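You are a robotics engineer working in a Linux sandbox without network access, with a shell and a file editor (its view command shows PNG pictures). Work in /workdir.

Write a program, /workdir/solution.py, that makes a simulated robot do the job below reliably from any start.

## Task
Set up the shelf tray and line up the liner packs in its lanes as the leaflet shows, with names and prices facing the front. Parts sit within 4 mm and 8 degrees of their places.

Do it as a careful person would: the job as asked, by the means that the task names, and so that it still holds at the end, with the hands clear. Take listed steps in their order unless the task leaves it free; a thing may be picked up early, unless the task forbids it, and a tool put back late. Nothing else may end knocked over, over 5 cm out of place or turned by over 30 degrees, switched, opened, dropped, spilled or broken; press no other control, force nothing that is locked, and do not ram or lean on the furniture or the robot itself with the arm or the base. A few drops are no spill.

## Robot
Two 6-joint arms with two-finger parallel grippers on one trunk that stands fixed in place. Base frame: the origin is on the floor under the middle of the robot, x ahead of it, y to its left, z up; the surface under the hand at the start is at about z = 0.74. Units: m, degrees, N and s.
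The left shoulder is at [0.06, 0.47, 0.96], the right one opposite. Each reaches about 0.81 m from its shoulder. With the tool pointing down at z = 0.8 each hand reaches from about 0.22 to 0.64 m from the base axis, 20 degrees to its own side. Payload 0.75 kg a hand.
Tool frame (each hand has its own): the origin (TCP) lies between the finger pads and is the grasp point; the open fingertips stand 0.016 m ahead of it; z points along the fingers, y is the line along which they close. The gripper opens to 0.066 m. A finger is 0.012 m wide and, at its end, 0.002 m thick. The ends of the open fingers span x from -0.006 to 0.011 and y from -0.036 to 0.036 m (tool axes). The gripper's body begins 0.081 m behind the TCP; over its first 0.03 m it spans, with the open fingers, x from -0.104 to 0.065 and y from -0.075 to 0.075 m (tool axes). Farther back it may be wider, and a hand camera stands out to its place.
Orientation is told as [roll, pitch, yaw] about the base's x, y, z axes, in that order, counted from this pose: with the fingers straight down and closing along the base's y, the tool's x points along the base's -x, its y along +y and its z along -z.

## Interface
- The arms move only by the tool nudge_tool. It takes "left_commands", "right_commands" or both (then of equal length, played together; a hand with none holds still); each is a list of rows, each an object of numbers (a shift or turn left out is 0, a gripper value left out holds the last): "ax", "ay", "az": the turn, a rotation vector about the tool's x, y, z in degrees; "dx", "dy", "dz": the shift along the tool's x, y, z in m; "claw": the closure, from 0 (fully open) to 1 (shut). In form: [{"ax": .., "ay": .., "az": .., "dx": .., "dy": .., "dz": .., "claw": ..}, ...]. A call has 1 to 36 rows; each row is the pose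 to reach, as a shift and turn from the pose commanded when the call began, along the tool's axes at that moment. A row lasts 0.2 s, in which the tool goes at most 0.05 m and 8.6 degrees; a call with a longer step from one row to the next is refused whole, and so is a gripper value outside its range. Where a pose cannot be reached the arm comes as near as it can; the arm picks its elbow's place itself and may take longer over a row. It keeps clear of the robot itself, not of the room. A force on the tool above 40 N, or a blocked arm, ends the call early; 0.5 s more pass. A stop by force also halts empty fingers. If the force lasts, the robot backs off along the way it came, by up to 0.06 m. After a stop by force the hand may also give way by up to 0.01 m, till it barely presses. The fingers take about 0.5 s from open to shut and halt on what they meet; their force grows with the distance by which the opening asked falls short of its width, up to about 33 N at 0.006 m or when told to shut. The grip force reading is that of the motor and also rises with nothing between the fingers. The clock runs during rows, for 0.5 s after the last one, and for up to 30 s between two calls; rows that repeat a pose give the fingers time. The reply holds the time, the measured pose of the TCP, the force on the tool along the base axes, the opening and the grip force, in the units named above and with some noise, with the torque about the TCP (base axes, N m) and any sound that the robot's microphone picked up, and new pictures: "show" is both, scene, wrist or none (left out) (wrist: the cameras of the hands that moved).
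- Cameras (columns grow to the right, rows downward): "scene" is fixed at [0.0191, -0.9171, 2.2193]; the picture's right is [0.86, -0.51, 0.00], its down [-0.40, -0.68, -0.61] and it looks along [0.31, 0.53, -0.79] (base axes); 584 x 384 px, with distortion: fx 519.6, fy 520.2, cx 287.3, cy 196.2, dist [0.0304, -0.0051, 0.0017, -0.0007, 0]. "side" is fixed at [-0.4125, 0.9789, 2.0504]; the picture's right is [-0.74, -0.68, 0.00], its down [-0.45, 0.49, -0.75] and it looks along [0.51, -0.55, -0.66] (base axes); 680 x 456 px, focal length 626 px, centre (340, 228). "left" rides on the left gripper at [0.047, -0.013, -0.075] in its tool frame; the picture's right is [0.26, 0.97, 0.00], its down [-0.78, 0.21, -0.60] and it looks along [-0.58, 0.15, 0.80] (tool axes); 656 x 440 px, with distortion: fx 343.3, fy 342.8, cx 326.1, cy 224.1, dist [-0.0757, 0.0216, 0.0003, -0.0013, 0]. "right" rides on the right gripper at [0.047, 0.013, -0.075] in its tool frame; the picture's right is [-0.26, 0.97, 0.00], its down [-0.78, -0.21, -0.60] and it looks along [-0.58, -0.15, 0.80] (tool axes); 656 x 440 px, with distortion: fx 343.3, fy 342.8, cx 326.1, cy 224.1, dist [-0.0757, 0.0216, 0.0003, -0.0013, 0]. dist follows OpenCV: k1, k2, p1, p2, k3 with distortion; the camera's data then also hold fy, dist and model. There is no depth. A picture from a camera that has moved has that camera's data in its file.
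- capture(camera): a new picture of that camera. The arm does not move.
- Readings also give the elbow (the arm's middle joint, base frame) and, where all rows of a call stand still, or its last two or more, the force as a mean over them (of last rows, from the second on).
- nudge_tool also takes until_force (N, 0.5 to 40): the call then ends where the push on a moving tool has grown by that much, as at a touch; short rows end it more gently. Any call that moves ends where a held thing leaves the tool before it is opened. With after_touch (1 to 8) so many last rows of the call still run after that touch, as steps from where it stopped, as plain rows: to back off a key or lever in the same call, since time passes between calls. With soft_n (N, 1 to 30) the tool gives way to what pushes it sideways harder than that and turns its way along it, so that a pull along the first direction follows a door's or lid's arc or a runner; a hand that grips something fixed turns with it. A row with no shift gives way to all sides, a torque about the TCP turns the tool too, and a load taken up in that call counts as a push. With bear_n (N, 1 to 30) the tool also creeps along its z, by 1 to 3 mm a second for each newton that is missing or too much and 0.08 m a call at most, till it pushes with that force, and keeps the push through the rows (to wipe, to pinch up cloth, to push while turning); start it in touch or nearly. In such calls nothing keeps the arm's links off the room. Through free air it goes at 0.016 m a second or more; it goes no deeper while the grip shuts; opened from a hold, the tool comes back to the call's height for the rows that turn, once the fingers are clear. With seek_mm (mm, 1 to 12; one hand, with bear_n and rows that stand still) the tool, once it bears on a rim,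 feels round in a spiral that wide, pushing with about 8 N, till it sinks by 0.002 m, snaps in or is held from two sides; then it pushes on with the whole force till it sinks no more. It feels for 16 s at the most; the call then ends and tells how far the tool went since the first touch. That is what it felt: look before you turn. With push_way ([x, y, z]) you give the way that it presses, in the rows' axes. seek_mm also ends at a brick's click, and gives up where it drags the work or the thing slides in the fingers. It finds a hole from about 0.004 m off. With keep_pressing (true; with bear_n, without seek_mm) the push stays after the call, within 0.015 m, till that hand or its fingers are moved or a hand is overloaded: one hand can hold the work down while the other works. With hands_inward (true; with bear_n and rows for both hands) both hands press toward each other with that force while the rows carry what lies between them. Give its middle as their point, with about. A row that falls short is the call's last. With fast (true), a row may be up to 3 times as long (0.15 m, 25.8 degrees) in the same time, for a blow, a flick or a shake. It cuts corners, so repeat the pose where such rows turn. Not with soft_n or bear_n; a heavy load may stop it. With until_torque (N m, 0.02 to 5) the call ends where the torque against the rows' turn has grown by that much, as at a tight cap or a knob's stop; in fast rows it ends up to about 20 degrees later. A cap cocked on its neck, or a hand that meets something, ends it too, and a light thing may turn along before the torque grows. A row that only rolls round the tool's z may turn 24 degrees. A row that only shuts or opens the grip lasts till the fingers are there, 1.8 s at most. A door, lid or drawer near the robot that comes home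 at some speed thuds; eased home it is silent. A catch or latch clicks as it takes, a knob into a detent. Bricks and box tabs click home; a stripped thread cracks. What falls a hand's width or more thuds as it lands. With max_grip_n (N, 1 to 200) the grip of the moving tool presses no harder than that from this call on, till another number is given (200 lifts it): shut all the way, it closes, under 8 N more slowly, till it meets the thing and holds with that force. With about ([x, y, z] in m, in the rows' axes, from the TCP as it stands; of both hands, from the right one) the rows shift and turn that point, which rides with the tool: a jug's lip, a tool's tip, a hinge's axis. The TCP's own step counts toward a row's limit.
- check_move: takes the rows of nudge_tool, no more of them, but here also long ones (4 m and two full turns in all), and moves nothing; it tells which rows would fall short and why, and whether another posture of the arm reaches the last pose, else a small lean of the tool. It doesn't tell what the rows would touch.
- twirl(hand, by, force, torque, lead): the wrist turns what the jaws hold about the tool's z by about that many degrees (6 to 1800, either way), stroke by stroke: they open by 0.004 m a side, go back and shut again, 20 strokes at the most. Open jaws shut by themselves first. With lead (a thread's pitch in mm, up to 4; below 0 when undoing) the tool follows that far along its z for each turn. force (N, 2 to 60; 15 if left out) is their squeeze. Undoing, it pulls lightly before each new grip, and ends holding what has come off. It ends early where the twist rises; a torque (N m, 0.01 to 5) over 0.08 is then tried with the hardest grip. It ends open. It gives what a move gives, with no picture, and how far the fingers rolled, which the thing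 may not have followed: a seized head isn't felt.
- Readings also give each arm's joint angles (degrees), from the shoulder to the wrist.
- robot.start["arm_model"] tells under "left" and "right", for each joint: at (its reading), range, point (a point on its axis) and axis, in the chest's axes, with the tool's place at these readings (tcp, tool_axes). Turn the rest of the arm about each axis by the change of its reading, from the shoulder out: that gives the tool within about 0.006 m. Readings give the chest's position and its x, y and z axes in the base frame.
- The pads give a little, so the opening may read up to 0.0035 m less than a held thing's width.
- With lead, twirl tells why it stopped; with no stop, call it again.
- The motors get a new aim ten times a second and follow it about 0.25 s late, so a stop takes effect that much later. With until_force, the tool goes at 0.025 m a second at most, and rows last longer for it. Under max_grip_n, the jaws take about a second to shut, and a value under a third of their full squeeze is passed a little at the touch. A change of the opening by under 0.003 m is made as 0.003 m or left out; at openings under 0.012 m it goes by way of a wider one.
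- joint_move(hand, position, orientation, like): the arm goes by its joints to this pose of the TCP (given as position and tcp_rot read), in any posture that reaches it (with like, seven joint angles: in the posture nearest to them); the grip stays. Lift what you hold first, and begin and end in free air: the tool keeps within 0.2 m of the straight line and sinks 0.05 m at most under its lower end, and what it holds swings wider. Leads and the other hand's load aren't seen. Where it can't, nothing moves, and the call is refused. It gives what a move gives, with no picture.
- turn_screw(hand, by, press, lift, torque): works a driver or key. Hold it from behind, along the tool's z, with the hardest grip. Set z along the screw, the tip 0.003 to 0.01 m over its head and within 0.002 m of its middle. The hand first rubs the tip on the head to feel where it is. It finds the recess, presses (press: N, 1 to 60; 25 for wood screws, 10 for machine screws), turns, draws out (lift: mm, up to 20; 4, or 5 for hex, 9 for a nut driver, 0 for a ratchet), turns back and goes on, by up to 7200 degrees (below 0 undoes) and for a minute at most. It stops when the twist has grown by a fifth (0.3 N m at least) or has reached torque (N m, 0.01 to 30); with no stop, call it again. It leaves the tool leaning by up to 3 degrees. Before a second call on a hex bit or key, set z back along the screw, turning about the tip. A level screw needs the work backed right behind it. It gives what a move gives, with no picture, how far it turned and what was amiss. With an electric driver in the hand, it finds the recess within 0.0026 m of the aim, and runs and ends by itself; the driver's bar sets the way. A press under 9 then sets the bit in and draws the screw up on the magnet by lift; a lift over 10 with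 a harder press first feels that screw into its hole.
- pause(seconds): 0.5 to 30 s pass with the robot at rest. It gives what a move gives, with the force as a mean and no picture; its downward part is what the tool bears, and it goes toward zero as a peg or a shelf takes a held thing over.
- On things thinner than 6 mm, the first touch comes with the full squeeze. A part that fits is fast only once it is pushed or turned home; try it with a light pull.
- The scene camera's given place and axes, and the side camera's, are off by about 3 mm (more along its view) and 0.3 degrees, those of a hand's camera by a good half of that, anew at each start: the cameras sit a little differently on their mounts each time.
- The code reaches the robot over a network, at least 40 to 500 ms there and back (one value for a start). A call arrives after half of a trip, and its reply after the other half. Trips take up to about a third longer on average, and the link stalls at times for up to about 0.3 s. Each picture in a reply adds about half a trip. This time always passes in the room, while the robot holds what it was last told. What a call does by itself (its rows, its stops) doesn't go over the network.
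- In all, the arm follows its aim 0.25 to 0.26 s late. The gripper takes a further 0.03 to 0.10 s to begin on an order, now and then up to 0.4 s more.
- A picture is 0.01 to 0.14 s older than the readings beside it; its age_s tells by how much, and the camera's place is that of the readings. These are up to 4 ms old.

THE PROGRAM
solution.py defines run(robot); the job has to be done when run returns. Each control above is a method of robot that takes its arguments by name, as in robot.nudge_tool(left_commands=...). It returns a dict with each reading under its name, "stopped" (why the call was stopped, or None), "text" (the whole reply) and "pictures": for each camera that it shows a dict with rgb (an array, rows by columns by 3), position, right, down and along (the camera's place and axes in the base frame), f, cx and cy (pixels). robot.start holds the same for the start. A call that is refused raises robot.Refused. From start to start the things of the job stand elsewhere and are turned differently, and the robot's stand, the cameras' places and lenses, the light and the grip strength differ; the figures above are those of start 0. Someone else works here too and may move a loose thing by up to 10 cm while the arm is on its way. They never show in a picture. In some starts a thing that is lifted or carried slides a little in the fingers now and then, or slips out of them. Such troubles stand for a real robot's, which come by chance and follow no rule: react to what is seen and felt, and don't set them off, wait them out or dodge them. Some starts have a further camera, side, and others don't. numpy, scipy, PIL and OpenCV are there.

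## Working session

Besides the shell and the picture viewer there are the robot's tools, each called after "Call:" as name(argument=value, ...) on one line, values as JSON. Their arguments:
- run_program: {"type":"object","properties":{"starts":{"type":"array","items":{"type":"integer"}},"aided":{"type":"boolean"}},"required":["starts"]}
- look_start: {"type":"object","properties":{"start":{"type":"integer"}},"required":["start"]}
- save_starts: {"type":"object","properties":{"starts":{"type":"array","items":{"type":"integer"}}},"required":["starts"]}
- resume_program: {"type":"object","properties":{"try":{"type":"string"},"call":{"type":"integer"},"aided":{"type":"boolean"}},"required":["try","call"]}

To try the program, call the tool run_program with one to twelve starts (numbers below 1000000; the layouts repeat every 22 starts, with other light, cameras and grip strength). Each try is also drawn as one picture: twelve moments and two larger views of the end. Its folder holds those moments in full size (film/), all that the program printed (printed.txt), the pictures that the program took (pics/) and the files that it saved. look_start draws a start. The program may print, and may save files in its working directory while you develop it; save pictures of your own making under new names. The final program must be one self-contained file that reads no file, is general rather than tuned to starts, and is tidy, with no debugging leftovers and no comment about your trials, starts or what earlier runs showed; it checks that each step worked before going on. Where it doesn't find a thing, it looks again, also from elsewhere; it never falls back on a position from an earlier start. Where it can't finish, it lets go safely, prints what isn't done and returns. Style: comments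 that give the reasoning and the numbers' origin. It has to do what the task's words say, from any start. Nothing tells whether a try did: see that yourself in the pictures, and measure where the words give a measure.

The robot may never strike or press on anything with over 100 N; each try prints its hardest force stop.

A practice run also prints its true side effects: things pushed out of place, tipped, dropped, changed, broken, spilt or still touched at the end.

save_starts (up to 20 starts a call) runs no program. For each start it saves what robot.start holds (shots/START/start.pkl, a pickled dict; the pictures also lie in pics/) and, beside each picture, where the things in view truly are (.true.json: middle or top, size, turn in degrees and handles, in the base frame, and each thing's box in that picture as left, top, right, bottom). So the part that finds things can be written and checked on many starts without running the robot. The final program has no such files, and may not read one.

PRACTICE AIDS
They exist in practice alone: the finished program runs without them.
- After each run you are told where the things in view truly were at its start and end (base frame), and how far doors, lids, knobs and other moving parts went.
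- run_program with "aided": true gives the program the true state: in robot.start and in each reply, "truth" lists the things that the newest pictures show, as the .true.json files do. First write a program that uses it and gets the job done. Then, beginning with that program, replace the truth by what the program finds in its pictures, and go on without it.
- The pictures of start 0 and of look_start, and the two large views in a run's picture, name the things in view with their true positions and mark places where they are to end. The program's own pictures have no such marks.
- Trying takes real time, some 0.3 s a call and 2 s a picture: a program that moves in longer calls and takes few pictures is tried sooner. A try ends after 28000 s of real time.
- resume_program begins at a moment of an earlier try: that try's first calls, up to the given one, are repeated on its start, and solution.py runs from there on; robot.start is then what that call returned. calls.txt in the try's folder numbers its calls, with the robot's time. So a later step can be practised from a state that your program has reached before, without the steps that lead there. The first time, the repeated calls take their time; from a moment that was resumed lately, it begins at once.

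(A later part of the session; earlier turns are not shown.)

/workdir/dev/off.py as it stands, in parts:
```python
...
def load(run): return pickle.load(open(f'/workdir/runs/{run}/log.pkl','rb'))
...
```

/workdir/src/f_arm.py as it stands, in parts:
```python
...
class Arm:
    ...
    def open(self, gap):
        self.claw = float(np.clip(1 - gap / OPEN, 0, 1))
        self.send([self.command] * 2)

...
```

Call:
run_program(starts=[1,2,3,4,5,6], aided=true)

```text
start 1: the program ran to its end; ended at 1115 s after 442 calls; force stops 0; side effects: none; picture: runs/022_start1/film.png
truly, at the start (base frame, m): lane divider middle [0.588, -0.16, 0.769], turned -90.0 degrees; lane divider middle [0.588, -0.21, 0.769], turned -90.0 degrees; lane divider middle [0.588, -0.26, 0.769], turned -90.0 degrees; tall back plate middle [0.588, -0.314, 0.783], turned 0.0 degrees; low front fence middle [0.588, -0.37, 0.767], turned 0.0 degrees; plain liner pack middle [0.656, 0.391, 0.778], turned 136.0 degrees; plain liner pack middle [0.658, 0.165, 0.778], turned -86.0 degrees; plain liner pack middle [0.561, 0.28, 0.778], turned 83.0 degrees; plain liner pack middle [0.448, 0.27, 0.778], turned -93.0 degrees; price ticket middle [0.418, -0.31, 0.766], turned -90.0 degrees; rose liner pack middle [0.658, 0.27, 0.778], turned -96.0 degrees; rose liner pack middle [0.569, 0.384, 0.778], turned 87.0 degrees; rose liner pack middle [0.553, 0.165, 0.778], turned -91.0 degrees; rose liner pack middle [0.448, 0.165, 0.778], turned -96.0 degrees; price ticket middle [0.418, -0.2, 0.766], turned -90.0 degrees; shelf tray middle [0.55, 0.0, 0.757], turned -90.0 degrees
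truly, at the end (base frame, m): lane divider middle [0.438, 0.086, 0.775], turned -91.0 degrees; lane divider middle [0.437, -0.003, 0.775], turned -91.0 degrees; lane divider middle [0.436, -0.089, 0.775], turned -91.0 degrees; tall back plate middle [0.568, -0.003, 0.789], turned 89.0 degrees; low front fence middle [0.588, -0.37, 0.767], turned 0.0 degrees; plain liner pack middle [0.408, 0.042, 0.784], turned -90.0 degrees; plain liner pack middle [0.658, 0.165, 0.778], turned -86.0 degrees; plain liner pack middle [0.466, 0.042, 0.784], turned -90.0 degrees; plain liner pack middle [0.525, 0.042, 0.784], turned -90.0 degrees; price ticket middle [0.418, -0.31, 0.766], turned -90.0 degrees; rose liner pack middle [0.658, 0.27, 0.778], turned -96.0 degrees; rose liner pack middle [0.569, 0.384, 0.778], turned 87.0 degrees; rose liner pack middle [0.553, 0.165, 0.778], turned -91.0 degrees; rose liner pack middle [0.448, 0.165, 0.778], turned -96.0 degrees; price ticket middle [0.418, -0.2, 0.766], turned -90.0 degrees; security tag middle [0.248, -0.69, 0.75], turned -110.0 degrees
 [-36.8   0.   22. ] tilt 0 lean 0 cam 0.0
[275]  put at [  8.  -88.4   5.5] tip [-37.   0.  22.] tilt -0 lean 0 cam 0.0
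[290]   released divider[439,-90,754,-1] true-est [-3.1  0.7  0. ] yaw -91.0 tilt 0
[290] DONE divider [ 1.  -1.3  0.1 -2.1 -0.  -0.1] TRUE [0.6 1.5 0.5] yaw -91.0 tilt 0 t 784.5
[290] grasp L plain pack[450,270,748,-93] tip [ 0.  0. 39.] tilt 30 lean -0 cam 0.5
[301]  put at [85.  44.2  5.5] tip [ 0.3 -0.  39.2] tilt 30 lean -0 cam 0.5
[313]   released plain pack[519,41,754,-91] true-est [-3.1 -0.5  0.8] yaw -91.0 tilt 0
[313] grasp L plain pack[519,41,754,-91] tip [ 0.  0. 50.] tilt 36 lean -0 cam 0.6
[331]   released plain pack[528,42,754,-90] true-est [-3.1  0.2  0.9] yaw -90.0 tilt 0
[331] DONE plain pack [ 0.5 -0.4 -0.2  0.  -0.1  0.3] TRUE [-1.5 -1.8  1. ] yaw -90.0 tilt 0 t 870.4
[331] grasp L plain pack[564,281,748,83] tip [ 0.  0. 39.] tilt 12 lean -0 cam 0.2
[342]  put at [25.8 44.2  5.5] tip [ 0.1  0.  38.7] tilt 12 lean 0 cam 0.2
[357]   released plain pack[459,43,753,-91] true-est [-3.2 -0.5  1.1] yaw -91.0 tilt 0
[357] grasp L plain pack[459,43,753,-91] tip [ 0.  0. 50.] tilt 18 lean -0 cam 0.3
[373]   released plain pack[469,42,754,-90] true-est [-3.1  0.2  0.8] yaw -90.0 tilt 0
[373] DONE plain pack [ 1.1 -0.6  0.2  0.  -0.1  0.1] TRUE [-0.4 -1.6  1. ] yaw -90.0 tilt 0 t 962.9
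[373] grasp L plain pack[659,392,748,136] tip [ 0.  0. 39.] tilt -18 lean 0 cam 0.3
[383]  put at [  6.1 276.9  -0.5] tip [ 0.  -0.  38.8] tilt -18 lean 0 cam 0.3
[396]   released plain pack[440,275,748,-90] true-est [-2.1 -0.3  0. ] yaw -90.0 tilt 0
[396] grasp L plain pack[440,275,748,-90] tip [ 0.  0. 39.] tilt 0 lean 0 cam 0.0
[407]  put at [-33.4  44.2   5.5] tip [ 0.5  0.  38.7] tilt -0 lean 0 cam -0.0
[422]   released plain pack[398,42,754,-90] true-est [-3.   0.2  0.5] yaw -90.0 tilt 0
[422] grasp L plain pack[398,42,754,-90] tip [ 0.  0. 50.] tilt 6 lean -0 cam 0.1
[441]   released plain pack[411,42,754,-90] true-est [-3.  -0.2  0.7] yaw -90.0 tilt 0
[441] DONE plain pack [ 1.3  0.7  0.4 -0.  -0.2  0.2] TRUE [ 0.6 -0.4  1. ] yaw -90.0 tilt 0 t 1106.9
[441] FREE HANDS after Stuck('the plain pack is out of reach')
[441] FREE HANDS after Stuck('the plain pack is out of reach')
[441] FREE HANDS after Stuck('the plain pack is out of reach')
Not finished: the plain pack is out of reach.
[441] FREE HANDS after None
Not in place: plain pack, rose pack, rose pack, rose pack, rose pack, fence, plain ticket, rose ticket.
calls 442 time 1115.2 cpu 72

start 2: the program ran to its end; ended at 1792 s after 769 calls; force stops 0; side effects: none; picture: runs/022_start2/film.png
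truly, at the start (base frame, m): lane divider middle [0.588, -0.16, 0.769], turned -90.0 degrees; lane divider middle [0.588, -0.21, 0.769], turned -90.0 degrees; lane divider middle [0.588, -0.26, 0.769], turned -90.0 degrees; tall back plate middle [0.588, -0.314, 0.783], turned 0.0 degrees; low front fence middle [0.588, -0.37, 0.767], turned 0.0 degrees; plain liner pack middle [0.658, 0.375, 0.778], turned -86.0 degrees; plain liner pack middle [0.666, 0.16, 0.778], turned -168.0 degrees; plain liner pack middle [0.557, 0.26, 0.778], turned 127.0 degrees; plain liner pack middle [0.461, 0.273, 0.778], turned -119.0 degrees; price ticket middle [0.418, -0.31, 0.766], turned -90.0 degrees; rose liner pack middle [0.658, 0.27, 0.778], turned -96.0 degrees; rose liner pack middle [0.57, 0.392, 0.778], turned 134.0 degrees; rose liner pack middle [0.553, 0.165, 0.778], turned -91.0 degrees; rose liner pack middle [0.448, 0.165, 0.778], turned -96.0 degrees; price ticket middle [0.418, -0.2, 0.766], turned -90.0 degrees; shelf tray middle [0.55, 0.0, 0.757], turned -90.0 degrees
truly, at the end (base frame, m): lane divider middle [0.558, 0.086, 0.775], turned -90.0 degrees; lane divider middle [0.559, -0.002, 0.775], turned -90.0 degrees; lane divider middle [0.558, -0.09, 0.775], turned -90.0 degrees; tall back plate middle [0.688, -0.001, 0.789], turned 90.0 degrees; low front fence middle [0.431, -0.001, 0.773], turned 90.0 degrees; plain liner pack middle [0.529, 0.043, 0.784], turned -90.0 degrees; plain liner pack middle [0.47, 0.044, 0.784], turned -90.0 degrees; plain liner pack middle [0.586, 0.043, 0.784], turned -90.0 degrees; plain liner pack middle [0.646, 0.041, 0.784], turned -89.0 degrees; price ticket middle [0.415, 0.043, 0.772], turned -90.0 degrees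; rose liner pack middle [0.47, -0.044, 0.784], turned -90.0 degrees; rose liner pack middle [0.528, -0.043, 0.784], turned -90.0 degrees; rose liner pack middle [0.587, -0.044, 0.784], turned -90.0 degrees; rose liner pack middle [0.646, -0.046, 0.784], turned -90.0 degrees; price ticket middle [0.415, -0.046, 0.772], turned -90.0 degrees; security tag middle [0.248, -0.69, 0.75], turned -110.0 degrees
 0.77 n=10 moved [ 2.2 -0.1 -0.8  0.  -3.8  0. ] sd [3.6 1.1 3.2 1.2 6.3 0.5]
[735]    measure l False rose ticket[418,-41,755,-91] held true-est [-3.2 -4.1  0.5] yaw -90.0 tilt 0
[739]     fit rose ticket BAD 0.00 n=0 moved [ 0.2  0.2  0.  -0.7 -0.  -0.1] sd [2.  3.  0.5 4.  0.2 0.7]
[739]     fit rose ticket BAD 0.77 n=10 moved [-0.1 -0.  -0.1 -0.2 -0.2 -0.2] sd [1.8 1.  1.9 2.3 3.8 0.5]
[739]    measure l False rose ticket[417,-41,753,-90]  true-est [-2.4 -5.1  1. ] yaw -90.0 tilt 0
[741]   released rose ticket[417,-41,753,-90] true-est [-2.3 -5.1  1. ] yaw -90.0 tilt 0
[741] DONE rose ticket [ 0.1  0.1  0.  -0.4 -0.  -0.2] TRUE [-0.2 -0.2  0.5] yaw -90.0 tilt 0 t 1729.9
[768] INSPECT back plate False [ 1.2  2.7  0.3  3.3  0.  -0.1] TRUE [-1.  -1.9  0.5] yaw 90.0 tilt 0
[768] INSPECT divider True [ 0.4  1.3  0.1  1.6 -0.   0.2] TRUE [-2.  -0.4  0.5] yaw -90.0 tilt 0
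[768] INSPECT divider True [ 0.6 -1.1 -0.  -1.4  0.   0.1] TRUE [-1.   0.   0.5] yaw -90.0 tilt 0
[768] INSPECT divider True [-0.1 -1.2  0.1 -1.1 -0.  -0. ] TRUE [-2.   0.4  0.5] yaw -90.0 tilt 0
[768] INSPECT plain pack True [ 1.4 -1.7  0.1 -0.  -0.   1.4] TRUE [ 1.2 -3.   1. ] yaw -89.0 tilt 0
[768] INSPECT plain pack True [-0.2 -2.8  0.2  0.   0.   0.6] TRUE [-0.8 -3.8  1. ] yaw -90.0 tilt 0
[768] INSPECT plain pack True [ 0.4 -1.3  0.6 -0.1  0.  -0. ] TRUE [-0.8 -1.6  1. ] yaw -90.0 tilt 0
[768] INSPECT plain pack True [-0.5 -1.2  0.6 -0.1 -0.  -0.2] TRUE [-1.8 -1.4  1. ] yaw -90.0 tilt 0
[768] INSPECT rose pack True [ 1.3 -1.2 -0.2 -0.1 -0.   0.6] TRUE [-0.2 -3.   1. ] yaw -90.0 tilt 0
[768] INSPECT rose pack True [-0.6 -1.6 -0.2 -0.1  0.1  0.7] TRUE [-2.2 -2.8  1. ] yaw -90.0 tilt 0
[768] INSPECT rose pack True [-1.3 -0.8 -0.1 -0.1  0.   0. ] TRUE [-3.2 -2.6  1. ] yaw -90.0 tilt 0
[768] INSPECT rose pack True [-0.5 -0.2  0.1 -0.1  0.   0.3] TRUE [-2.2 -1.4  1. ] yaw -90.0 tilt 0
[768] INSPECT fence True [ 0.9 -1.2  3.1 -0.1  0.   0. ] TRUE [-1.   1.   0.5] yaw 90.0 tilt 4
[768] INSPECT plain ticket True [-0.5  0.4 -0.  -0.   0.  -0.2] TRUE [-0.8 -0.2  0.5] yaw -90.0 tilt 0
[768] INSPECT rose ticket True [-1.2 -0.2 -0.   3.3 -0.  -0. ] TRUE [-0.2 -0.2  0.5] yaw -90.0 tilt 0
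[768] FREE HANDS after Stuck('the back plate is out of reach')
[768] FREE HANDS after Stuck('the back plate is out of reach')
[768] FREE HANDS after Stuck('the back plate is out of reach')
Not finished: the back plate is out of reach.
[768] FREE HANDS after None
Not in place: back plate.
calls 769 time 1791.5 cpu 94

start 3: the program ran to its end; ended at 2179 s after 872 calls; force stops 0; side effects: none; picture: runs/022_start3/film.png
truly, at the start (base frame, m): lane divider middle [0.588, -0.16, 0.769], turned -90.0 degrees; lane divider middle [0.588, -0.21, 0.769], turned -90.0 degrees; lane divider middle [0.588, -0.26, 0.769], turned -90.0 degrees; tall back plate middle [0.588, -0.314, 0.783], turned 0.0 degrees; low front fence middle [0.588, -0.37, 0.767], turned 0.0 degrees; plain liner pack middle [0.658, 0.375, 0.778], turned -86.0 degrees; plain liner pack middle [0.658, 0.165, 0.778], turned -86.0 degrees; plain liner pack middle [0.553, 0.27, 0.778], turned -90.0 degrees; plain liner pack middle [0.448, 0.27, 0.778], turned -93.0 degrees; price ticket middle [0.418, -0.31, 0.766], turned -90.0 degrees; rose liner pack middle [0.658, 0.27, 0.778], turned -96.0 degrees; rose liner pack middle [0.553, 0.375, 0.778], turned -92.0 degrees; rose liner pack middle [0.552, 0.145, 0.778], turned 173.0 degrees; rose liner pack middle [0.448, 0.165, 0.778], turned -96.0 degrees; price ticket middle [0.418, -0.2, 0.766], turned -90.0 degrees; shelf tray middle [0.55, 0.0, 0.757], turned -90.0 degrees
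truly, at the end (base frame, m): lane divider middle [0.557, 0.086, 0.775], turned -90.0 degrees; lane divider middle [0.557, -0.003, 0.775], turned -90.0 degrees; lane divider middle [0.555, -0.09, 0.775], turned -90.0 degrees; tall back plate middle [0.685, -0.002, 0.789], turned 90.0 degrees; low front fence middle [0.428, -0.001, 0.773], turned 90.0 degrees; plain liner pack middle [0.526, 0.042, 0.784], turned -90.0 degrees; plain liner pack middle [0.468, 0.043, 0.784], turned -90.0 degrees; plain liner pack middle [0.644, 0.042, 0.784], turned -90.0 degrees; plain liner pack middle [0.586, 0.042, 0.784], turned -90.0 degrees; price ticket middle [0.413, 0.043, 0.772], turned -90.0 degrees; rose liner pack middle [0.644, -0.045, 0.784], turned -90.0 degrees; rose liner pack middle [0.585, -0.045, 0.784], turned -90.0 degrees; rose liner pack middle [0.467, -0.045, 0.784], turned -90.0 degrees; rose liner pack middle [0.527, -0.044, 0.784], turned -91.0 degrees; price ticket middle [0.412, -0.045, 0.772], turned -90.0 degrees; security tag middle [0.248, -0.69, 0.75], turned -110.0 degrees
[838]    measure l False rose ticket[412,-42,754,-90]  true-est [ 0.2 -2.8  0.4] yaw -90.0 tilt 0
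[840]     fit rose ticket BAD 0.94 n=16 moved [ 0.1  0.3  0.  -0.9  0.  -0.1] sd [1.4 1.4 0.5 2.3 0.2 0.6]
[840]     fit rose ticket BAD 0.94 n=15 moved [-0.1  0.3  0.3 -0.7  0.4 -0. ] sd [1.8 1.3 2.1 2.3 2.5 0.6]
[840]    measure l False rose ticket[412,-43,754,-90]  true-est [ 0.3 -2.5  0.4] yaw -90.0 tilt 0
[842]     fit rose ticket BAD 1.00 n=18 moved [ 0.4  0.3  0.  -1.3  0.  -0.1] sd [1.  1.5 0.5 2.5 0.2 0.6]
[842]     fit rose ticket BAD 1.00 n=18 moved [-0.   0.   0.6 -1.   0.1 -0.1] sd [1.5 1.5 2.2 2.8 1.8 0.6]
[842]    measure l False rose ticket[412,-42,754,-90]  true-est [ 0.3 -2.7  0.4] yaw -90.0 tilt 0
[844]   released rose ticket[412,-42,754,-90] true-est [ 0.9 -3.   0.2] yaw -90.0 tilt 0
[844] DONE rose ticket [ 0.4  0.3  0.   1.4 -0.   0.4] TRUE [-1.2 -0.2  0.5] yaw -90.0 tilt 0 t 2112.5
[871] INSPECT back plate True [-0.2  2.7  0.3  2.6 -0.   0.4] TRUE [-0.  -1.9  0.5] yaw 90.0 tilt 0
[871] INSPECT divider True [ 0.8  1.2  0.1  1.2 -0.   0.1] TRUE [ 0.  -0.4  0.5] yaw -90.0 tilt 0
[871] INSPECT divider True [ 0.4 -1.2  0.   2.6  0.   0.1] TRUE [ 0.  -1.   0.5] yaw -90.0 tilt 0
[871] INSPECT divider True [ 0.3 -1.6  0.1 -2.7 -0.   0.1] TRUE [-2.   0.4  0.5] yaw -90.0 tilt 0
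[871] INSPECT plain pack True [ 0.2 -0.9 -0.4 -0.   0.1  0.4] TRUE [ 0.2 -2.   1. ] yaw -90.0 tilt 0
[871] INSPECT plain pack True [ 0.1 -0.6 -0.   0.   0.   0.7] TRUE [ 0.2 -0.8  1. ] yaw -90.0 tilt 0
[871] INSPECT plain pack True [ 0.5 -1.6 -0.4 -0.1 -0.   0.3] TRUE [ 0.2 -1.6  1. ] yaw -90.0 tilt 0
[871] INSPECT plain pack True [-0.2 -1.3 -0.1 -0.  -0.1  0. ] TRUE [-0.8 -0.4  1. ] yaw -90.0 tilt 0
[871] INSPECT rose pack True [-0.4 -0.4 -0.6 -0.1  0.   0.9] TRUE [-1.2 -2.   1. ] yaw -90.0 tilt 0
[871] INSPECT rose pack True [ 0.3 -0.7 -0.5 -0.1  0.1  1.3] TRUE [-1.2 -1.8  1. ] yaw -90.0 tilt 0
[871] INSPECT rose pack True [-0.4  0.6 -0.5 -0.1 -0.  -0.1] TRUE [-2.2 -0.6  1. ] yaw -91.0 tilt 0
[871] INSPECT rose pack True [ 0.5 -0.9 -0.2 -0.   0.  -0.1] TRUE [-1.2 -1.4  1. ] yaw -90.0 tilt 0
[871] INSPECT fence True [ 0.8 -1.3  3.1  0.6  0.   0. ] TRUE [-1.   1.   0.5] yaw 90.0 tilt 5
[871] INSPECT plain ticket True [ 0.1  1.   0.   0.9  0.  -0.1] TRUE [-0.8  0.8  0.5] yaw -90.0 tilt 0
[871] INSPECT rose ticket True [-0.7  0.3  0.   4.1  0.   0.3] TRUE [-1.2 -0.2  0.5] yaw -90.0 tilt 0
[871] FREE HANDS after None
All parts are in their places.
calls 872 time 2179.0 cpu 85

start 4: the program ran to its end; ended at 1931 s after 813 calls; force stops 0; side effects: none; picture: runs/022_start4/film.png
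truly, at the start (base frame, m): lane divider middle [0.588, -0.11, 0.769], turned -90.0 degrees; lane divider middle [0.588, -0.16, 0.769], turned -90.0 degrees; lane divider middle [0.588, -0.21, 0.769], turned -90.0 degrees; tall back plate middle [0.588, -0.264, 0.783], turned 0.0 degrees; low front fence middle [0.588, -0.32, 0.767], turned 0.0 degrees; plain liner pack middle [0.658, 0.425, 0.778], turned -86.0 degrees; plain liner pack middle [0.632, 0.226, 0.778], turned -176.0 degrees; plain liner pack middle [0.568, 0.319, 0.778], turned -156.0 degrees; plain liner pack middle [0.434, 0.328, 0.778], turned -120.0 degrees; price ticket middle [0.418, -0.26, 0.766], turned -90.0 degrees; rose liner pack middle [0.658, 0.32, 0.778], turned -96.0 degrees; rose liner pack middle [0.542, 0.444, 0.778], turned -37.0 degrees; rose liner pack middle [0.553, 0.215, 0.778], turned -91.0 degrees; rose liner pack middle [0.448, 0.215, 0.778], turned -96.0 degrees; price ticket middle [0.418, -0.15, 0.766], turned -90.0 degrees; shelf tray middle [0.55, 0.05, 0.757], turned -90.0 degrees
truly, at the end (base frame, m): lane divider middle [0.555, -0.037, 0.775], turned -90.0 degrees; lane divider middle [0.555, 0.051, 0.775], turned -90.0 degrees; lane divider middle [0.556, 0.138, 0.775], turned -90.0 degrees; tall back plate middle [0.685, 0.05, 0.789], turned 90.0 degrees; low front fence middle [0.428, 0.051, 0.773], turned 90.0 degrees; plain liner pack middle [0.467, 0.095, 0.784], turned -90.0 degrees; plain liner pack middle [0.525, 0.094, 0.784], turned -89.0 degrees; plain liner pack middle [0.584, 0.095, 0.784], turned -90.0 degrees; plain liner pack middle [0.643, 0.095, 0.784], turned -89.0 degrees; price ticket middle [0.412, 0.095, 0.772], turned -90.0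 degrees; rose liner pack middle [0.466, 0.008, 0.784], turned -90.0 degrees; rose liner pack middle [0.525, 0.008, 0.784], turned -90.0 degrees; rose liner pack middle [0.644, 0.008, 0.784], turned -90.0 degrees; rose liner pack middle [0.584, 0.007, 0.784], turned -90.0 degrees; price ticket middle [0.412, 0.007, 0.772], turned -90.0 degrees; security tag middle [0.248, -0.64, 0.75], turned -110.0 degrees
ean -0 cam 0.2
[779]     fit rose ticket BAD 0.00 n=0 moved [0. 0. 0. 0. 0. 0.] sd [2.2 1.3 2.  1.2 2.  0.5]
[779]     fit rose ticket BAD 0.00 n=0 moved [0. 0. 0. 0. 0. 0.] sd [ 7.5  1.3  6.   1.2 10.   0.5]
[779]    measure l False rose ticket[417,8,756,-90] held true-est [-4.6 -1.  -0.9] yaw -90.0 tilt 0
[783]     fit rose ticket BAD 0.00 n=0 moved [-0.4  0.3 -0.  -0.7 -0.  -0. ] sd [2.  3.  0.5 4.  0.2 0.7]
[783]     fit rose ticket BAD 0.00 n=0 moved [-0.2  0.3 -1.3 -0.6 -0.5 -0. ] sd [2.  2.  5.  4.  4.  0.7]
[783]    measure l False rose ticket[416,8,753,-90]  true-est [-4.1 -0.5  0.7] yaw -90.0 tilt 0
[785]     fit rose ticket BAD 0.95 n=19 moved [-0.3 -0.1 -0.  -0.6  0.  -0.1] sd [1.2 1.  0.5 1.7 0.2 0.5]
[785]   released rose ticket[416,7,753,-90] true-est [-4.5 -0.1  1.1] yaw -90.0 tilt 0
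[785] DONE rose ticket [-0.1 -0.1 -0.5 -0.9  0.1 -0.1] TRUE [-1.2  0.8  0.5] yaw -90.0 tilt 0 t 1864.8
[812] INSPECT back plate True [ 0.6  2.3  0.1  2.2 -0.  -0.1] TRUE [-0.  -0.9  0.5] yaw 90.0 tilt 0
[812] INSPECT divider True [ 0.5  1.2  0.1  1.6 -0.   0.2] TRUE [ 0.  -0.4  0.5] yaw -90.0 tilt 0
[812] INSPECT divider True [-0.5 -0.9 -0.  -1.3 -0.   0.1] TRUE [-1.   1.   0.5] yaw -90.0 tilt 0
[812] INSPECT divider True [ 0.1 -1.   0.1  3.4  0.   0. ] TRUE [-1.   1.4  0.5] yaw -90.0 tilt 0
[812] INSPECT plain pack True [ 0.4 -1.1  0.  -0.  -0.1  0.8] TRUE [-0.8 -2.   1. ] yaw -89.0 tilt 0
[812] INSPECT plain pack True [ 0.4 -2.6 -0.  -0.  -0.1 -0.2] TRUE [-0.8 -1.8  1. ] yaw -90.0 tilt 0
[812] INSPECT plain pack True [ 1.8 -1.8  0.6 -0.1 -0.1  0.4] TRUE [ 0.2 -1.6  1. ] yaw -89.0 tilt 0
[812] INSPECT plain pack True [ 0.9 -0.6  0.4 -0.1 -0.1  0.1] TRUE [-0.8 -0.4  1. ] yaw -90.0 tilt 0
[812] INSPECT rose pack True [-0.1 -0.4 -0.1 -0.1 -0.1  0.3] TRUE [-2.2 -1.   1. ] yaw -90.0 tilt 0
[812] INSPECT rose pack True [-0.4 -0.4  0.  -0.1 -0.   0.9] TRUE [-1.2 -1.8  1. ] yaw -90.0 tilt 0
[812] INSPECT rose pack True [-0.3 -0.3  0.2 -0.1 -0.  -0.2] TRUE [-2.2 -1.6  1. ] yaw -90.0 tilt 0
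[812] INSPECT rose pack True [-0.3 -0.6  0.  -0.1 -0.   0. ] TRUE [-2.2 -1.4  1. ] yaw -90.0 tilt 0
[812] INSPECT fence True [ 0.2 -1.3  3.1 -0.2 -0.  -0. ] TRUE [-1.   2.   0.5] yaw 90.0 tilt 5
[812] INSPECT plain ticket True [-0.4  0.3  0.   0.3 -0.  -0.2] TRUE [-0.8  0.8  0.5] yaw -90.0 tilt 0
[812] INSPECT rose ticket True [-0.4 -0.3 -0.5 -0.6  0.1 -0.2] TRUE [-1.2  0.8  0.5] yaw -90.0 tilt 0
[812] FREE HANDS after None
All parts are in their places.
calls 813 time 1930.8 cpu 70

start 5: the program ran to its end; ended at 2218 s after 952 calls; force stops 2, the hardest at 40 N; side effects: none; picture: runs/022_start5/film.png
truly, at the start (base frame, m): lane divider middle [0.588, -0.11, 0.769], turned -90.0 degrees; lane divider middle [0.588, -0.16, 0.769], turned -90.0 degrees; lane divider middle [0.588, -0.21, 0.769], turned -90.0 degrees; tall back plate middle [0.588, -0.264, 0.783], turned 0.0 degrees; low front fence middle [0.588, -0.32, 0.767], turned 0.0 degrees; plain liner pack middle [0.658, 0.425, 0.778], turned -86.0 degrees; plain liner pack middle [0.64, 0.22, 0.778], turned 49.0 degrees; plain liner pack middle [0.553, 0.329, 0.778], turned -44.0 degrees; plain liner pack middle [0.448, 0.32, 0.778], turned -93.0 degrees; price ticket middle [0.418, -0.26, 0.766], turned -90.0 degrees; rose liner pack middle [0.675, 0.312, 0.778], turned -169.0 degrees; rose liner pack middle [0.553, 0.425, 0.778], turned -92.0 degrees; rose liner pack middle [0.553, 0.215, 0.778], turned -91.0 degrees; rose liner pack middle [0.448, 0.215, 0.778], turned -96.0 degrees; price ticket middle [0.418, -0.15, 0.766], turned -90.0 degrees; security tag middle [0.248, -0.64, 0.75], turned -110.0 degrees
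truly, at the end (base frame, m): lane divider middle [0.554, -0.041, 0.775], turned -90.0 degrees; lane divider middle [0.554, 0.047, 0.775], turned -90.0 degrees; lane divider middle [0.554, 0.134, 0.775], turned -90.0 degrees; tall back plate middle [0.682, 0.046, 0.789], turned 90.0 degrees; low front fence middle [0.59, -0.32, 0.767], turned 0.0 degrees; plain liner pack middle [0.523, 0.092, 0.784], turned -89.0 degrees; plain liner pack middle [0.465, 0.093, 0.784], turned -90.0 degrees; plain liner pack middle [0.582, 0.092, 0.784], turned -90.0 degrees; plain liner pack middle [0.64, 0.09, 0.784], turned -89.0 degrees; price ticket middle [0.42, -0.26, 0.766], turned -90.0 degrees; rose liner pack middle [0.464, 0.004, 0.784], turned -90.0 degrees; rose liner pack middle [0.583, 0.005, 0.784], turned -90.0 degrees; rose liner pack middle [0.524, 0.005, 0.784], turned -90.0 degrees; rose liner pack middle [0.643, 0.003, 0.784], turned -89.0 degrees; price ticket middle [0.42, -0.15, 0.766], turned -90.0 degrees; security tag middle [0.248, -0.64, 0.75], turned -110.0 degrees
28]     fit tray BAD 0.61 n=95 moved [-0.7 -0.4  0.   0.  -0.   0.4] sd [0.2 0.3 0.4 0.1 0.1 0.1]
[728]     fit tray BAD 0.61 n=99 moved [-0.7 -0.4  0.  -0.  -0.   0.4] sd [0.2 0.3 0.4 0.1 0.1 0.1]
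  !! call 731 stopped: stopped in row 4 (left hand): the force on the tool passed its limit at 40 N (the readings are from after the stop); the commanded pose is now the measured one
[735] tray off goal by [-7.5 -3.3 -0.  -0.  -0.  -0.2]
[749]     fit tray BAD 0.62 n=96 moved [ 1.9 -1.1  0.   0.   0.   0.2] sd [0.2 0.3 0.3 0.1 0.1 0.1]
[759] tray off goal by [-7.7 -4.4  0.1  0.   0.  -0.1]
[770]     fit tray BAD 0.46 n=74 moved [-0.  -1.  -0.1  0.  -0.   0.1] sd [0.3 0.3 0.4 0.1 0.1 0.1]
[776]     fit tray BAD 0.63 n=99 moved [ 0.  -0.1 -0.  -0.  -0.  -0.1] sd [0.2 0.3 0.4 0.1 0.1 0.1]
[776]     fit tray BAD 0.60 n=96 moved [ 0.1 -0.3 -0.  -0.  -0.  -0.2] sd [0.2 0.3 0.4 0.1 0.1 0.1]
[776]     fit tray BAD 0.62 n=97 moved [ 0.1 -0.3  0.   0.  -0.  -0.2] sd [0.2 0.3 0.4 0.1 0.1 0.1]
[778]     fit tray BAD 0.62 n=26 moved [ 0.1  0.7 -0.  -0.  -0.   0.1] sd [0.4 0.6 0.4 0.1 0.1 0.2]
[782] tray off goal by [-6.7 -3.4 -0.2 -0.  -0.  -0.2]
[782] FREE HANDS after Stuck("the tray doesn't go back")
[801] tray off goal by [-6.7 -3.4  0.1 -0.  -0.  -0.3]
[822] tray off goal by [-5.8 -3.5  0.1 -0.   0.  -0.2]
[832]     fit tray BAD 0.51 n=33 moved [-0.9  1.2  0.1 -0.   0.  -0.2] sd [0.3 0.3 0.4 0.1 0.1 0.1]
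[842] tray off goal by [-5.9 -3.5 -0.3 -0.  -0.  -0.2]
[859]     fit tray BAD 0.18 n=8 moved [-0.  -1.  -0.1  0.  -0.   0.2] sd [1.  0.6 0.4 0.1 0.1 0.2]
[863] tray off goal by [-5.2 -3.3 -0.1  0.  -0.  -0.2]
[863] FREE HANDS after Stuck("the tray doesn't go back")
[885] tray off goal by [-6.  -3.2 -0.1  0.   0.  -0.1]
[897]     fit tray BAD 0.41 n=19 moved [-0.3 -0.2 -0.   0.   0.  -0.1] sd [0.8 0.4 0.4 0.1 0.1 0.2]
[905] tray off goal by [-5.9 -3.2 -0.  -0.   0.  -0.1]
[927] tray off goal by [-4.8 -4.  -0.1  0.   0.  -0.3]
[937]     fit tray BAD 0.64 n=9 moved [ 0.1 -0.3 -0.   0.   0.  -0.1] sd [1.  0.5 0.4 0.1 0.1 0.2]
[937]     fit tray BAD 1.00 n=13 moved [ 1.5 -0.7 -0.   0.  -0.  -0.1] sd [0.5 0.7 0.4 0.1 0.1 0.3]
[937]     fit tray BAD 1.00 n=12 moved [ 1.7 -0.5 -0.   0.  -0.  -0.2] sd [2.9 3.8 0.4 0.1 0.1 1.9]
[949] tray off goal by [-0.6 -3.9 -0.   0.   0.  -0.2]
[949] FREE HANDS after Stuck("the tray doesn't go back")
Not finished: the tray doesn't go back.
[949] FREE HANDS after None
Not in place: fence, plain ticket, rose ticket.
calls 952 time 2218.3 cpu 81

start 6: the program ran to its end; ended at 1156 s after 424 calls; force stops 0; side effects: none; picture: runs/022_start6/film.png
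truly, at the start (base frame, m): lane divider middle [0.588, -0.11, 0.769], turned -90.0 degrees; lane divider middle [0.588, -0.16, 0.769], turned -90.0 degrees; lane divider middle [0.588, -0.21, 0.769], turned -90.0 degrees; tall back plate middle [0.588, -0.264, 0.783], turned 0.0 degrees; low front fence middle [0.588, -0.32, 0.767], turned 0.0 degrees; plain liner pack middle [0.658, 0.425, 0.778], turned -86.0 degrees; plain liner pack middle [0.658, 0.215, 0.778], turned -86.0 degrees; plain liner pack middle [0.553, 0.32, 0.778], turned -90.0 degrees; plain liner pack middle [0.448, 0.32, 0.778], turned -93.0 degrees; price ticket middle [0.418, -0.26, 0.766], turned -90.0 degrees; rose liner pack middle [0.658, 0.32, 0.778], turned -96.0 degrees; rose liner pack middle [0.553, 0.425, 0.778], turned -92.0 degrees; rose liner pack middle [0.572, 0.226, 0.778], turned -149.0 degrees; rose liner pack middle [0.448, 0.215, 0.778], turned -96.0 degrees; price ticket middle [0.418, -0.15, 0.766], turned -90.0 degrees
truly, at the end (base frame, m): lane divider middle [0.435, 0.052, 0.775], turned -90.0 degrees; lane divider middle [0.437, -0.036, 0.775], turned -90.0 degrees; lane divider middle [0.435, 0.139, 0.775], turned -90.0 degrees; tall back plate middle [0.567, 0.053, 0.789], turned 90.0 degrees; low front fence middle [0.588, -0.32, 0.767], turned 0.0 degrees; plain liner pack middle [0.634, 0.429, 0.778], turned -93.0 degrees; plain liner pack middle [0.658, 0.215, 0.778], turned -86.0 degrees; plain liner pack middle [0.523, 0.096, 0.784], turned -88.0 degrees; plain liner pack middle [0.465, 0.098, 0.784], turned -89.0 degrees; price ticket middle [0.418, -0.26, 0.766], turned -90.0 degrees; rose liner pack middle [0.658, 0.32, 0.778], turned -96.0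 degrees; rose liner pack middle [0.553, 0.425, 0.778], turned -92.0 degrees; rose liner pack middle [0.572, 0.226, 0.778], turned -149.0 degrees; rose liner pack middle [0.448, 0.215, 0.778], turned -96.0 degrees; price ticket middle [0.418, -0.15, 0.766], turned -90.0 degrees; security tag middle [0.248, -0.64, 0.75], turned -110.0 degrees
,-90] tip [ 0.  0. 39.] tilt 18 lean -0 cam 0.3
[319]  put at [85.  44.2  5.5] tip [ 0.3 -0.  37.1] tilt 18 lean -0 cam 0.3
[333]   released plain pack[506,102,754,-90] true-est [ 7.6 -4.6  1. ] yaw -89.0 tilt 0
[333] grasp L plain pack[506,102,754,-90] tip [ 0.  0. 50.] tilt 24 lean -0 cam 0.4
[349]   released plain pack[516,101,754,-89] true-est [ 6.6 -5.3  1. ] yaw -88.0 tilt 0
[349] DONE plain pack [ 0.3 -0.1 -0.2  0.1 -0.2  1.3] TRUE [ 0.2 -2.   1. ] yaw -88.0 tilt 0 t 957.2
[349] grasp L plain pack[441,325,748,-94] tip [ 0.  0. 39.] tilt 0 lean 0 cam 0.0
[360]  put at [25.8 44.2  5.5] tip [-0. -0. 39.] tilt -0 lean 0 cam 0.0
[375]   released plain pack[444,104,754,-90] true-est [ 7.2 -4.8  0.7] yaw -90.0 tilt 0
[375] grasp L plain pack[444,104,754,-90] tip [ 0.  0. 50.] tilt 6 lean -0 cam 0.1
[391]   released plain pack[457,102,754,-90] true-est [ 8.  -4.4  1. ] yaw -89.0 tilt 0
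[391] DONE plain pack [-0.6 -0.3 -0.2 -0.  -0.2  0.1] TRUE [-1.8 -0.8  1. ] yaw -89.0 tilt 0 t 1065.9
[391] grasp L plain pack[652,430,748,-86] tip [ 0.   0.  32.4] tilt 0 lean 15 cam 0.0
  !! call 401 stopped: stopped in row 7 (left hand): the held thing left the tool; the commanded pose is now the measured one
[401] FORGET plain pack[655,432,834,-86] held
[405] survey -> 15 missing []
[405] grasp L plain pack[655,420,748,-93] tip [ 0.   0.  32.4] tilt 0 lean 15 cam 0.0
[411]    measure l False plain pack[655,420,748,-93]  true-est [-21.    8.5   0.5] yaw -93.0 tilt 0
[413]   picked False gap 65.6
[413] grasp L plain pack[655,420,748,-93] tip [ 0.   0.  32.4] tilt 0 lean 15 cam 0.0
[415]    measure l False plain pack[655,420,748,-93]  true-est [-21.    8.5   0.5] yaw -93.0 tilt 0
[417]    measure l False plain pack[655,420,748,-93]  true-est [-21.    8.5   0.5] yaw -93.0 tilt 0
[419]    measure l False plain pack[655,420,748,-93]  true-est [-21.    8.5   0.5] yaw -93.0 tilt 0
[421]    measure l False plain pack[655,420,748,-93]  true-est [-21.    8.5   0.5] yaw -93.0 tilt 0
[421] FORGET plain pack[655,420,748,-93] 
[421]   picked False gap 65.6
[423] survey -> 15 missing []
[423] FREE HANDS after Stuck('the plain pack is out of reach')
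[423] FREE HANDS after Stuck('the plain pack is out of reach')
[423] FREE HANDS after Stuck('the plain pack is out of reach')
Not finished: the plain pack is out of reach.
[423] FREE HANDS after None
Not in place: plain pack, plain pack, rose pack, rose pack, rose pack, rose pack, fence, plain ticket, rose ticket.
calls 424 time 1155.8 cpu 46
```

```bash
cd /workdir && cat > dev/moves.py <<'E'
# moves.py RUN... : things that changed place between two sightings while in no hand
import sys,pickle,numpy as np
np.set_printoptions(precision=0,suppress=True,linewidth=200)
for run in sys.argv[1:]:
    log=pickle.load(open(f'/workdir/runs/{run}/log.pkl','rb')); last={}
    print(run,[k for k in log[0][2]['truth'][0]])
    break
E
python3 dev/moves.py 022_start6; python3 - <<'E'
import pickle,numpy as np
np.set_printoptions(precision=1,suppress=True,linewidth=200)
log=pickle.load(open('/workdir/runs/022_start6/log.pkl','rb'))
print(log[0][2]['truth'][5])
for k in range(391,424):
    n,kw,r=log[k]
    d=[t for t in r.get('truth',[]) if 'plain' in t['name'] and t['centre'][1]>0.37] if r.get('pictures') else []
    print(k,n,r.get('time'),kw.get('camera',''),len(kw.get('left_commands',[])),np.array(r.get('left_position',[0]))*1000,r.get('left_force'),r.get('left_finger_gap'),r.get('left_grasp_force'),[(np.array(t['centre'])*1000,t['yaw'],t['tilt']) for t in d],r['text'][-200:])
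E
```

```text
022_start6 ['name', 'centre', 'size', 'yaw', 'tilt', 'foot_top_z']
{'name': 'plain liner pack', 'centre': [0.658, 0.425, 0.778], 'size': [0.073, 0.051, 0.059], 'yaw': -86.0, 'tilt': 0, 'foot_top_z': [0.748, 0.807]}
391 capture None left 0 [0] None None None [(array([658., 425., 778.]), -86.0, 0)] 
392 nudge_tool 1075.4  36 [654.7 420.5 881.2] [-19.3, 2.2, -4.1] 0.066 0.0 [] 
393 capture None left 0 [0] None None None [(array([658., 425., 778.]), -86.0, 0)] 
394 nudge_tool 1078.5  6 [656.4 419.3 880.8] [14.4, -1.4, 1.3] 0.066 0.2 [] 
395 nudge_tool 1079.9  2 [656.2 419.3 880.6] [14.0, -2.1, 0.5] 0.066 0.0 [] 
396 nudge_tool 1082.5  8 [653.  418.9 828.1] [-3.6, -0.9, -2.1] 0.066 0.0 [] 
397 capture None left 0 [0] None None None [(array([658., 425., 778.]), -86.0, 0)] 
398 nudge_tool 1086.3  9 [654.4 419.8 793.4] [-4.0, 0.0, -1.6] 0.066 0.0 [] 
399 nudge_tool 1088.7  4 [654.5 419.7 793.8] [-2.0, 0.2, 0.4] 0.0541 13.7 [] 
400 nudge_tool 1091.4  8 [654.4 421.5 812.6] [8.9, -0.8, -1.9] 0.0541 14.1 [] 
401 nudge_tool 1094.2  9 [655.6 421.5 878.6] [4.1, -0.4, 0.5] 0.0292 0.1 [] sition: [0.0001, -0.0001, 0.9602]
chest axes: [[1.0, 0.0, 0.0], [0.0, 1.0, 0.0], [0.0, 0.0, 1.0]]
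stopped in row 7 (left hand): the held thing left the tool; the commanded pose is now the measured one
402 nudge_tool 1096.0  2 [655.5 421.5 878.5] [5.5, -0.4, 1.1] 0.0656 0.0 [] 
403 joint_move 1097.3  0 [655.4 421.4 878.6] [-17.4, 1.0, -4.5] 0.0656 0.0 [] 
404 nudge_tool 1101.6  16 [640.9 418.1 943.4] [2.1, 0.1, -2.2] 0.0656 0.1 [] 
405 capture None left 0 [0] None None None [(array([661., 415., 778.]), -92.0, 0)] 
406 nudge_tool 1108.7  14 [658.3 409.3 879.1] [8.6, -1.4, 0.3] 0.0656 0.1 [] 
407 capture None left 0 [0] None None None [(array([661., 415., 778.]), -92.0, 0)] 
408 nudge_tool 1111.8  6 [658.3 410.  879.9] [14.6, -1.7, 0.6] 0.0656 0.0 [] 
409 nudge_tool 1113.3  2 [658.1 410.1 879.9] [12.8, -1.4, -0.1] 0.0656 0.1 [] 
410 nudge_tool 1115.9  8 [659.  411.2 831.1] [19.2, -3.0, 0.6] 0.0656 0.0 [] 
411 capture None left 0 [0] None None None [(array([634., 429., 778.]), -93.0, 0)] 
412 nudge_tool 1118.3  2 [658.9 411.3 831.3] [16.1, -1.9, -0.1] 0.0653 0.0 [] 
413 nudge_tool 1120.6  6 [659.7 413.7 861.7] [-20.5, 2.6, -2.6] 0.0656 0.1 [] 
414 nudge_tool 1122.9  6 [657.8 412.6 881.3] [-7.9, 0.2, -3.3] 0.0656 0.0 [] 
415 capture None left 0 [0] None None None [(array([634., 429., 778.]), -93.0, 0)] 
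416 nudge_tool 1127.7  14 [645.1 406.7 921. ] [11.5, -2.4, -0.1] 0.0656 0.1 [] 
417 capture None left 0 [0] None None None [(array([634., 429., 778.]), -93.0, 0)] 
418 nudge_tool 1132.6  15 [643.2 347.9 899.7] [12.5, -5.8, -1.9] 0.0656 0.1 [] 
419 capture None left 0 [0] None None None [(array([634., 429., 778.]), -93.0, 0)] 
420 nudge_tool 1138.3  19 [647.5 468.8 906.2] [15.7, 0.1, 1.4] 0.0656 0.0 [] 
421 capture None left 0 [0] None None None [(array([634., 429., 778.]), -93.0, 0)] 
422 nudge_tool 1143.0  13 [ 638.1  390.8 1017. ] [-8.3, 4.1, -5.7] 0.0656 0.2 [] 
423 capture None left 0 [0] None None None [(array([634., 429., 778.]), -93.0, 0)] 
```

```bash
cd /workdir && for s in 1 2 3 4 5 6; do echo == $s; grep -v "fit .* BAD" runs/022_start$s/printed.txt | grep -E "calibrated|survey|!!|FORGET|FREE|picked|measure|tray off|tray at" | cut -c1-170 | head -40; done
```

```text
== 1
[4] tray at [553.2   0.8] -0.01270874776581705
[22] calibrated left [ 1.1 -1.   0.4 -2.9 -1.7 -2.9] [-3.1  2.2  0.1] mount [ 1.1 -1.2  1.5  0.   0.1  0.2]
[41] calibrated right [-0.1 -0.4 -0.1 -0.3  2.  -1.8] [ 7.4  1.5 -0.3] mount [ 0.4  1.5  1.   0.1  0.1 -0. ]
[105] survey -> 15 missing []
[123] tray off goal by [-0.8 -2.1 -0.1 -0.  -0.  -0.5]
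[441] FREE HANDS after Stuck('the plain pack is out of reach')
[441] FREE HANDS after Stuck('the plain pack is out of reach')
[441] FREE HANDS after Stuck('the plain pack is out of reach')
[441] FREE HANDS after None
== 2
[3] tray at [553.6   4.2] -0.029179616519466944
[21] calibrated left [ 0.9 -0.3  0.1 -2.7 -1.8 -0.2] [-4.8  6.1 -0.7] mount [ 1.4 -0.  -0.9 -0.   0.1 -0.1]
[40] calibrated right [-0.6 -0.3 -0.1  1.6 -2.6 -3.2] [-6.3  2.8 -1.6] mount [-0.3  1.4 -0.6 -0.1  0.   0.1]
[105] survey -> 15 missing []
[123] tray off goal by [-0.7 -1.2 -0.1 -0.1 -0.1  0.5]
[410]    measure l False plain pack[344,48,839,-90] held true-est [-4.4 -3.7 -0.2] yaw -92.0 tilt 1
[541]    measure l False rose pack[398,-41,834,-90] held true-est [-3.4  0.1  1.8] yaw -90.0 tilt 1
[664] tray off goal by [ 0.  -1.4 -0.1 -0.  -0.   0.1]
[735]    measure l False rose ticket[418,-41,755,-91] held true-est [-3.2 -4.1  0.5] yaw -90.0 tilt 0
[739]    measure l False rose ticket[417,-41,753,-90]  true-est [-2.4 -5.1  1. ] yaw -90.0 tilt 0
[768] FREE HANDS after Stuck('the back plate is out of reach')
[768] FREE HANDS after Stuck('the back plate is out of reach')
[768] FREE HANDS after Stuck('the back plate is out of reach')
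[768] FREE HANDS after None
== 3
[3] tray at [549.7   3.7] -0.005902617200365614
[21] calibrated left [ 0.3 -0.1  0.  -1.1  1.8  0.3] [5.6 5.1 1.6] mount [ 0.5  0.4 -0.2  0.1  0.1  0.1]
[40] calibrated right [-0.5 -0.2  0.2  1.4  1.4 -4.8] [ 3.9  1.1 -0.3] mount [ 1.9 -0.5  2.8  0.   0.1 -0.1]
[92] survey -> 15 missing []
[110] tray off goal by [-0.2 -0.8 -0.3 -0.1 -0.1  0.2]
[730] tray off goal by [-2.3 -1.8 -0.1 -0.  -0.  -0.1]
[751] tray off goal by [-1.3 -2.3 -0.1  0.  -0.  -0.2]
[823]    measure l False rose ticket[412,-41,791,-90] held true-est [ 1.8 -4.  -0.4] yaw -90.0 tilt 0
[825]    measure l False rose ticket[413,-41,792,-90] held true-est [ 1.4 -4.5  0.2] yaw -90.0 tilt 0
[827]    measure l False rose ticket[413,-40,792,-90] held true-est [ 1.2 -4.6 -0.2] yaw -90.0 tilt 0
[834]    measure l False rose ticket[411,-42,755,-90] held true-est [ 0.8 -3.3  0.2] yaw -90.0 tilt 0
[838]    measure l False rose ticket[412,-42,754,-90]  true-est [ 0.2 -2.8  0.4] yaw -90.0 tilt 0
[840]    measure l False rose ticket[412,-43,754,-90]  true-est [ 0.3 -2.5  0.4] yaw -90.0 tilt 0
[842]    measure l False rose ticket[412,-42,754,-90]  true-est [ 0.3 -2.7  0.4] yaw -90.0 tilt 0
[871] FREE HANDS after None
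== 4
[3] tray at [554.5  51.4] 0.08059001365059194
[19] calibrated left [ 1.2  0.2  0.1 -3.3 -2.3  1.5] [-4.6  3.7  1.1] mount [ 1.1 -0.3  0.7 -0.1  0.1 -0. ]
[37] calibrated right [ 0.1 -0.7  0.4  0.1  0.1  3. ] [ 7.2 -0.2  0.1] mount [-0.5  0.7 -1.1  0.1  0.  -0.1]
[71] survey -> 15 missing []
[89] tray off goal by [ 0.7  0.1  0.2 -0.  -0.1 -0.2]
[634] tray off goal by [-2.3 -2.1  0.1 -0.  -0.   0. ]
[658] tray off goal by [-2.3 -0.  -0.  -0.   0.  -0.1]
[678] tray off goal by [-1.9  0.3  0.  -0.   0.  -0. ]
[707]    measure r False plain ticket[421,-261,748,-90]  true-est [-2.4  1.3 -0. ] yaw -90.0 tilt 0
[709]    measure r False plain ticket[421,-261,748,-90]  true-est [-2.4  1.3 -0. ] yaw -90.0 tilt 0
[711]    measure r False plain ticket[421,-261,748,-90]  true-est [-2.4  1.3 -0. ] yaw -90.0 tilt 0
[711] FORGET plain ticket[421,-261,748,-90] 
[711]   picked False gap 66.1
[713] survey -> 15 missing []
[730]    measure l False plain ticket[416,7,754,-90] held true-est [-4.2 -0.9 -0.2] yaw -90.0 tilt 1
[754]    measure r False plain ticket[417,95,754,-90] held true-est [-3.7 -0.4  0.5] yaw -90.0 tilt 1
[779]    measure l False rose ticket[417,8,756,-90] held true-est [-4.6 -1.  -0.9] yaw -90.0 tilt 0
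[783]    measure l False rose ticket[416,8,753,-90]  true-est [-4.1 -0.5  0.7] yaw -90.0 tilt 0
[812] FREE HANDS after None
== 5
[3] tray at [543.8  49.2] 0.06743764078228308
[21] calibrated left [ 0.6 -0.   0.1 -2.   0.5 -1.4] [-4.8 -0.2 -0.7] mount [ 0.6 -0.8  2.3 -0.   0.   0. ]
[40] calibrated right [-0.2 -0.7  0.4  0.5 -0.5  1. ] [-8.9 -0.9 -0.8] mount [-1.4 -0.7  2.   0.   0.   0.1]
[68] survey -> 15 missing []
[88] tray off goal by [ 0.1  0.2 -0.1  0.  -0.1  0.3]
[248]    measure l False plain pack[441,318,748,-93]  true-est [-0.8 99.3  0.5] yaw -95.0 tilt 0
[250]   picked False gap 65.9
[252]    measure l False plain pack[441,318,748,-93]  true-est [-0.8 99.3  0.5] yaw -95.0 tilt 0
[254]    measure l False plain pack[441,318,748,-93]  true-est [-0.8 99.3  0.5] yaw -95.0 tilt 0
[256]    measure l False plain pack[441,318,748,-93]  true-est [-0.8 99.3  0.5] yaw -95.0 tilt 0
[258]    measure l False plain pack[441,318,748,-93]  true-est [-0.8 99.3  0.5] yaw -95.0 tilt 0
[258] FORGET plain pack[441,318,748,-93] 
[258]   picked False gap 65.9
[260] survey -> 15 missing []
  !! call 270 stopped: stopped in row 6 (left hand): the held thing left the tool; the commanded pose is now the measured one
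[270] FORGET plain pack[433,415,821,-95] held
[274] survey -> 15 missing []
[473]    measure l False rose pack[440,212,748,-97]  true-est [8.  3.1 0.5] yaw -96.0 tilt 0
[485]    measure l False rose pack[507,5,837,-89] held true-est [ 6.7  2.  -0.3] yaw -89.0 tilt 1
[520]    measure l False rose pack[518,5,753,-89]  true-est [7.5 2.6 1. ] yaw -89.0 tilt 0
  !! call 711 stopped: stopped in row 3 (left hand): the force on the tool passed its limit at 40 N (the readings are from after the stop); the commanded pose is now the 
[715] tray off goal by [-8.5 -2.8 -0.1 -0.  -0.  -0.3]
  !! call 731 stopped: stopped in row 4 (left hand): the force on the tool passed its limit at 40 N (the readings are from after the stop); the commanded pose is now the 
[735] tray off goal by [-7.5 -3.3 -0.  -0.  -0.  -0.2]
[759] tray off goal by [-7.7 -4.4  0.1  0.   0.  -0.1]
[782] tray off goal by [-6.7 -3.4 -0.2 -0.  -0.  -0.2]
[782] FREE HANDS after Stuck("the tray doesn't go back")
[801] tray off goal by [-6.7 -3.4  0.1 -0.  -0.  -0.3]
[822] tray off goal by [-5.8 -3.5  0.1 -0.   0.  -0.2]
[842] tray off goal by [-5.9 -3.5 -0.3 -0.  -0.  -0.2]
[863] tray off goal by [-5.2 -3.3 -0.1  0.  -0.  -0.2]
[863] FREE HANDS after Stuck("the tray doesn't go back")
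[885] tray off goal by [-6.  -3.2 -0.1  0.   0.  -0.1]
[905] tray off goal by [-5.9 -3.2 -0.  -0.   0.  -0.1]
[927] tray off goal by [-4.8 -4.  -0.1  0.   0.  -0.3]
[949] tray off goal by [-0.6 -3.9 -0.   0.   0.  -0.2]
[949] FREE HANDS after Stuck("the tray doesn't go back")
[949] FREE HANDS after None
== 6
[3] tray at [542.6  55.5] -0.0961792409507628
[21] calibrated left [ 0.2 -0.3 -0.  -1.4 -0.2 -1.7] [-9.8  8.7  0. ] mount [ 0.  -0.7  0.7  0.1  0.1  0.1]
[40] calibrated right [-1.3 -0.5  0.4  4.5  0.   2.6] [-8.1  0.6  0.2] mount [-0.3 -0.9 -4.9  0.  -0.1  0.1]
[64] survey -> 15 missing []
[83] tray off goal by [-2.4  1.3 -0.1 -0.  -0.   0.2]
[266] FREE HANDS after Stuck("the divider doesn't go down")
  !! call 401 stopped: stopped in row 7 (left hand): the held thing left the tool; the commanded pose is now the measured one
[401] FORGET plain pack[655,432,834,-86] held
[405] survey -> 15 missing []
[411]    measure l False plain pack[655,420,748,-93]  true-est [-21.    8.5   0.5] yaw -93.0 tilt 0
[413]   picked False gap 65.6
[415]    measure l False plain pack[655,420,748,-93]  true-est [-21.    8.5   0.5] yaw -93.0 tilt 0
[417]    measure l False plain pack[655,420,748,-93]  true-est [-21.    8.5   0.5] yaw -93.0 tilt 0
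[419]    measure l False plain pack[655,420,748,-93]  true-est [-21.    8.5   0.5] yaw -93.0 tilt 0
[421]    measure l False plain pack[655,420,748,-93]  true-est [-21.    8.5   0.5] yaw -93.0 tilt 0
[421] FORGET plain pack[655,420,748,-93] 
[421]   picked False gap 65.6
[423] survey -> 15 missing []
[423] FREE HANDS after Stuck('the plain pack is out of reach')
[423] FREE HANDS after Stuck('the plain pack is out of reach')
[423] FREE HANDS after Stuck('the plain pack is out of reach')
[423] FREE HANDS after None
```

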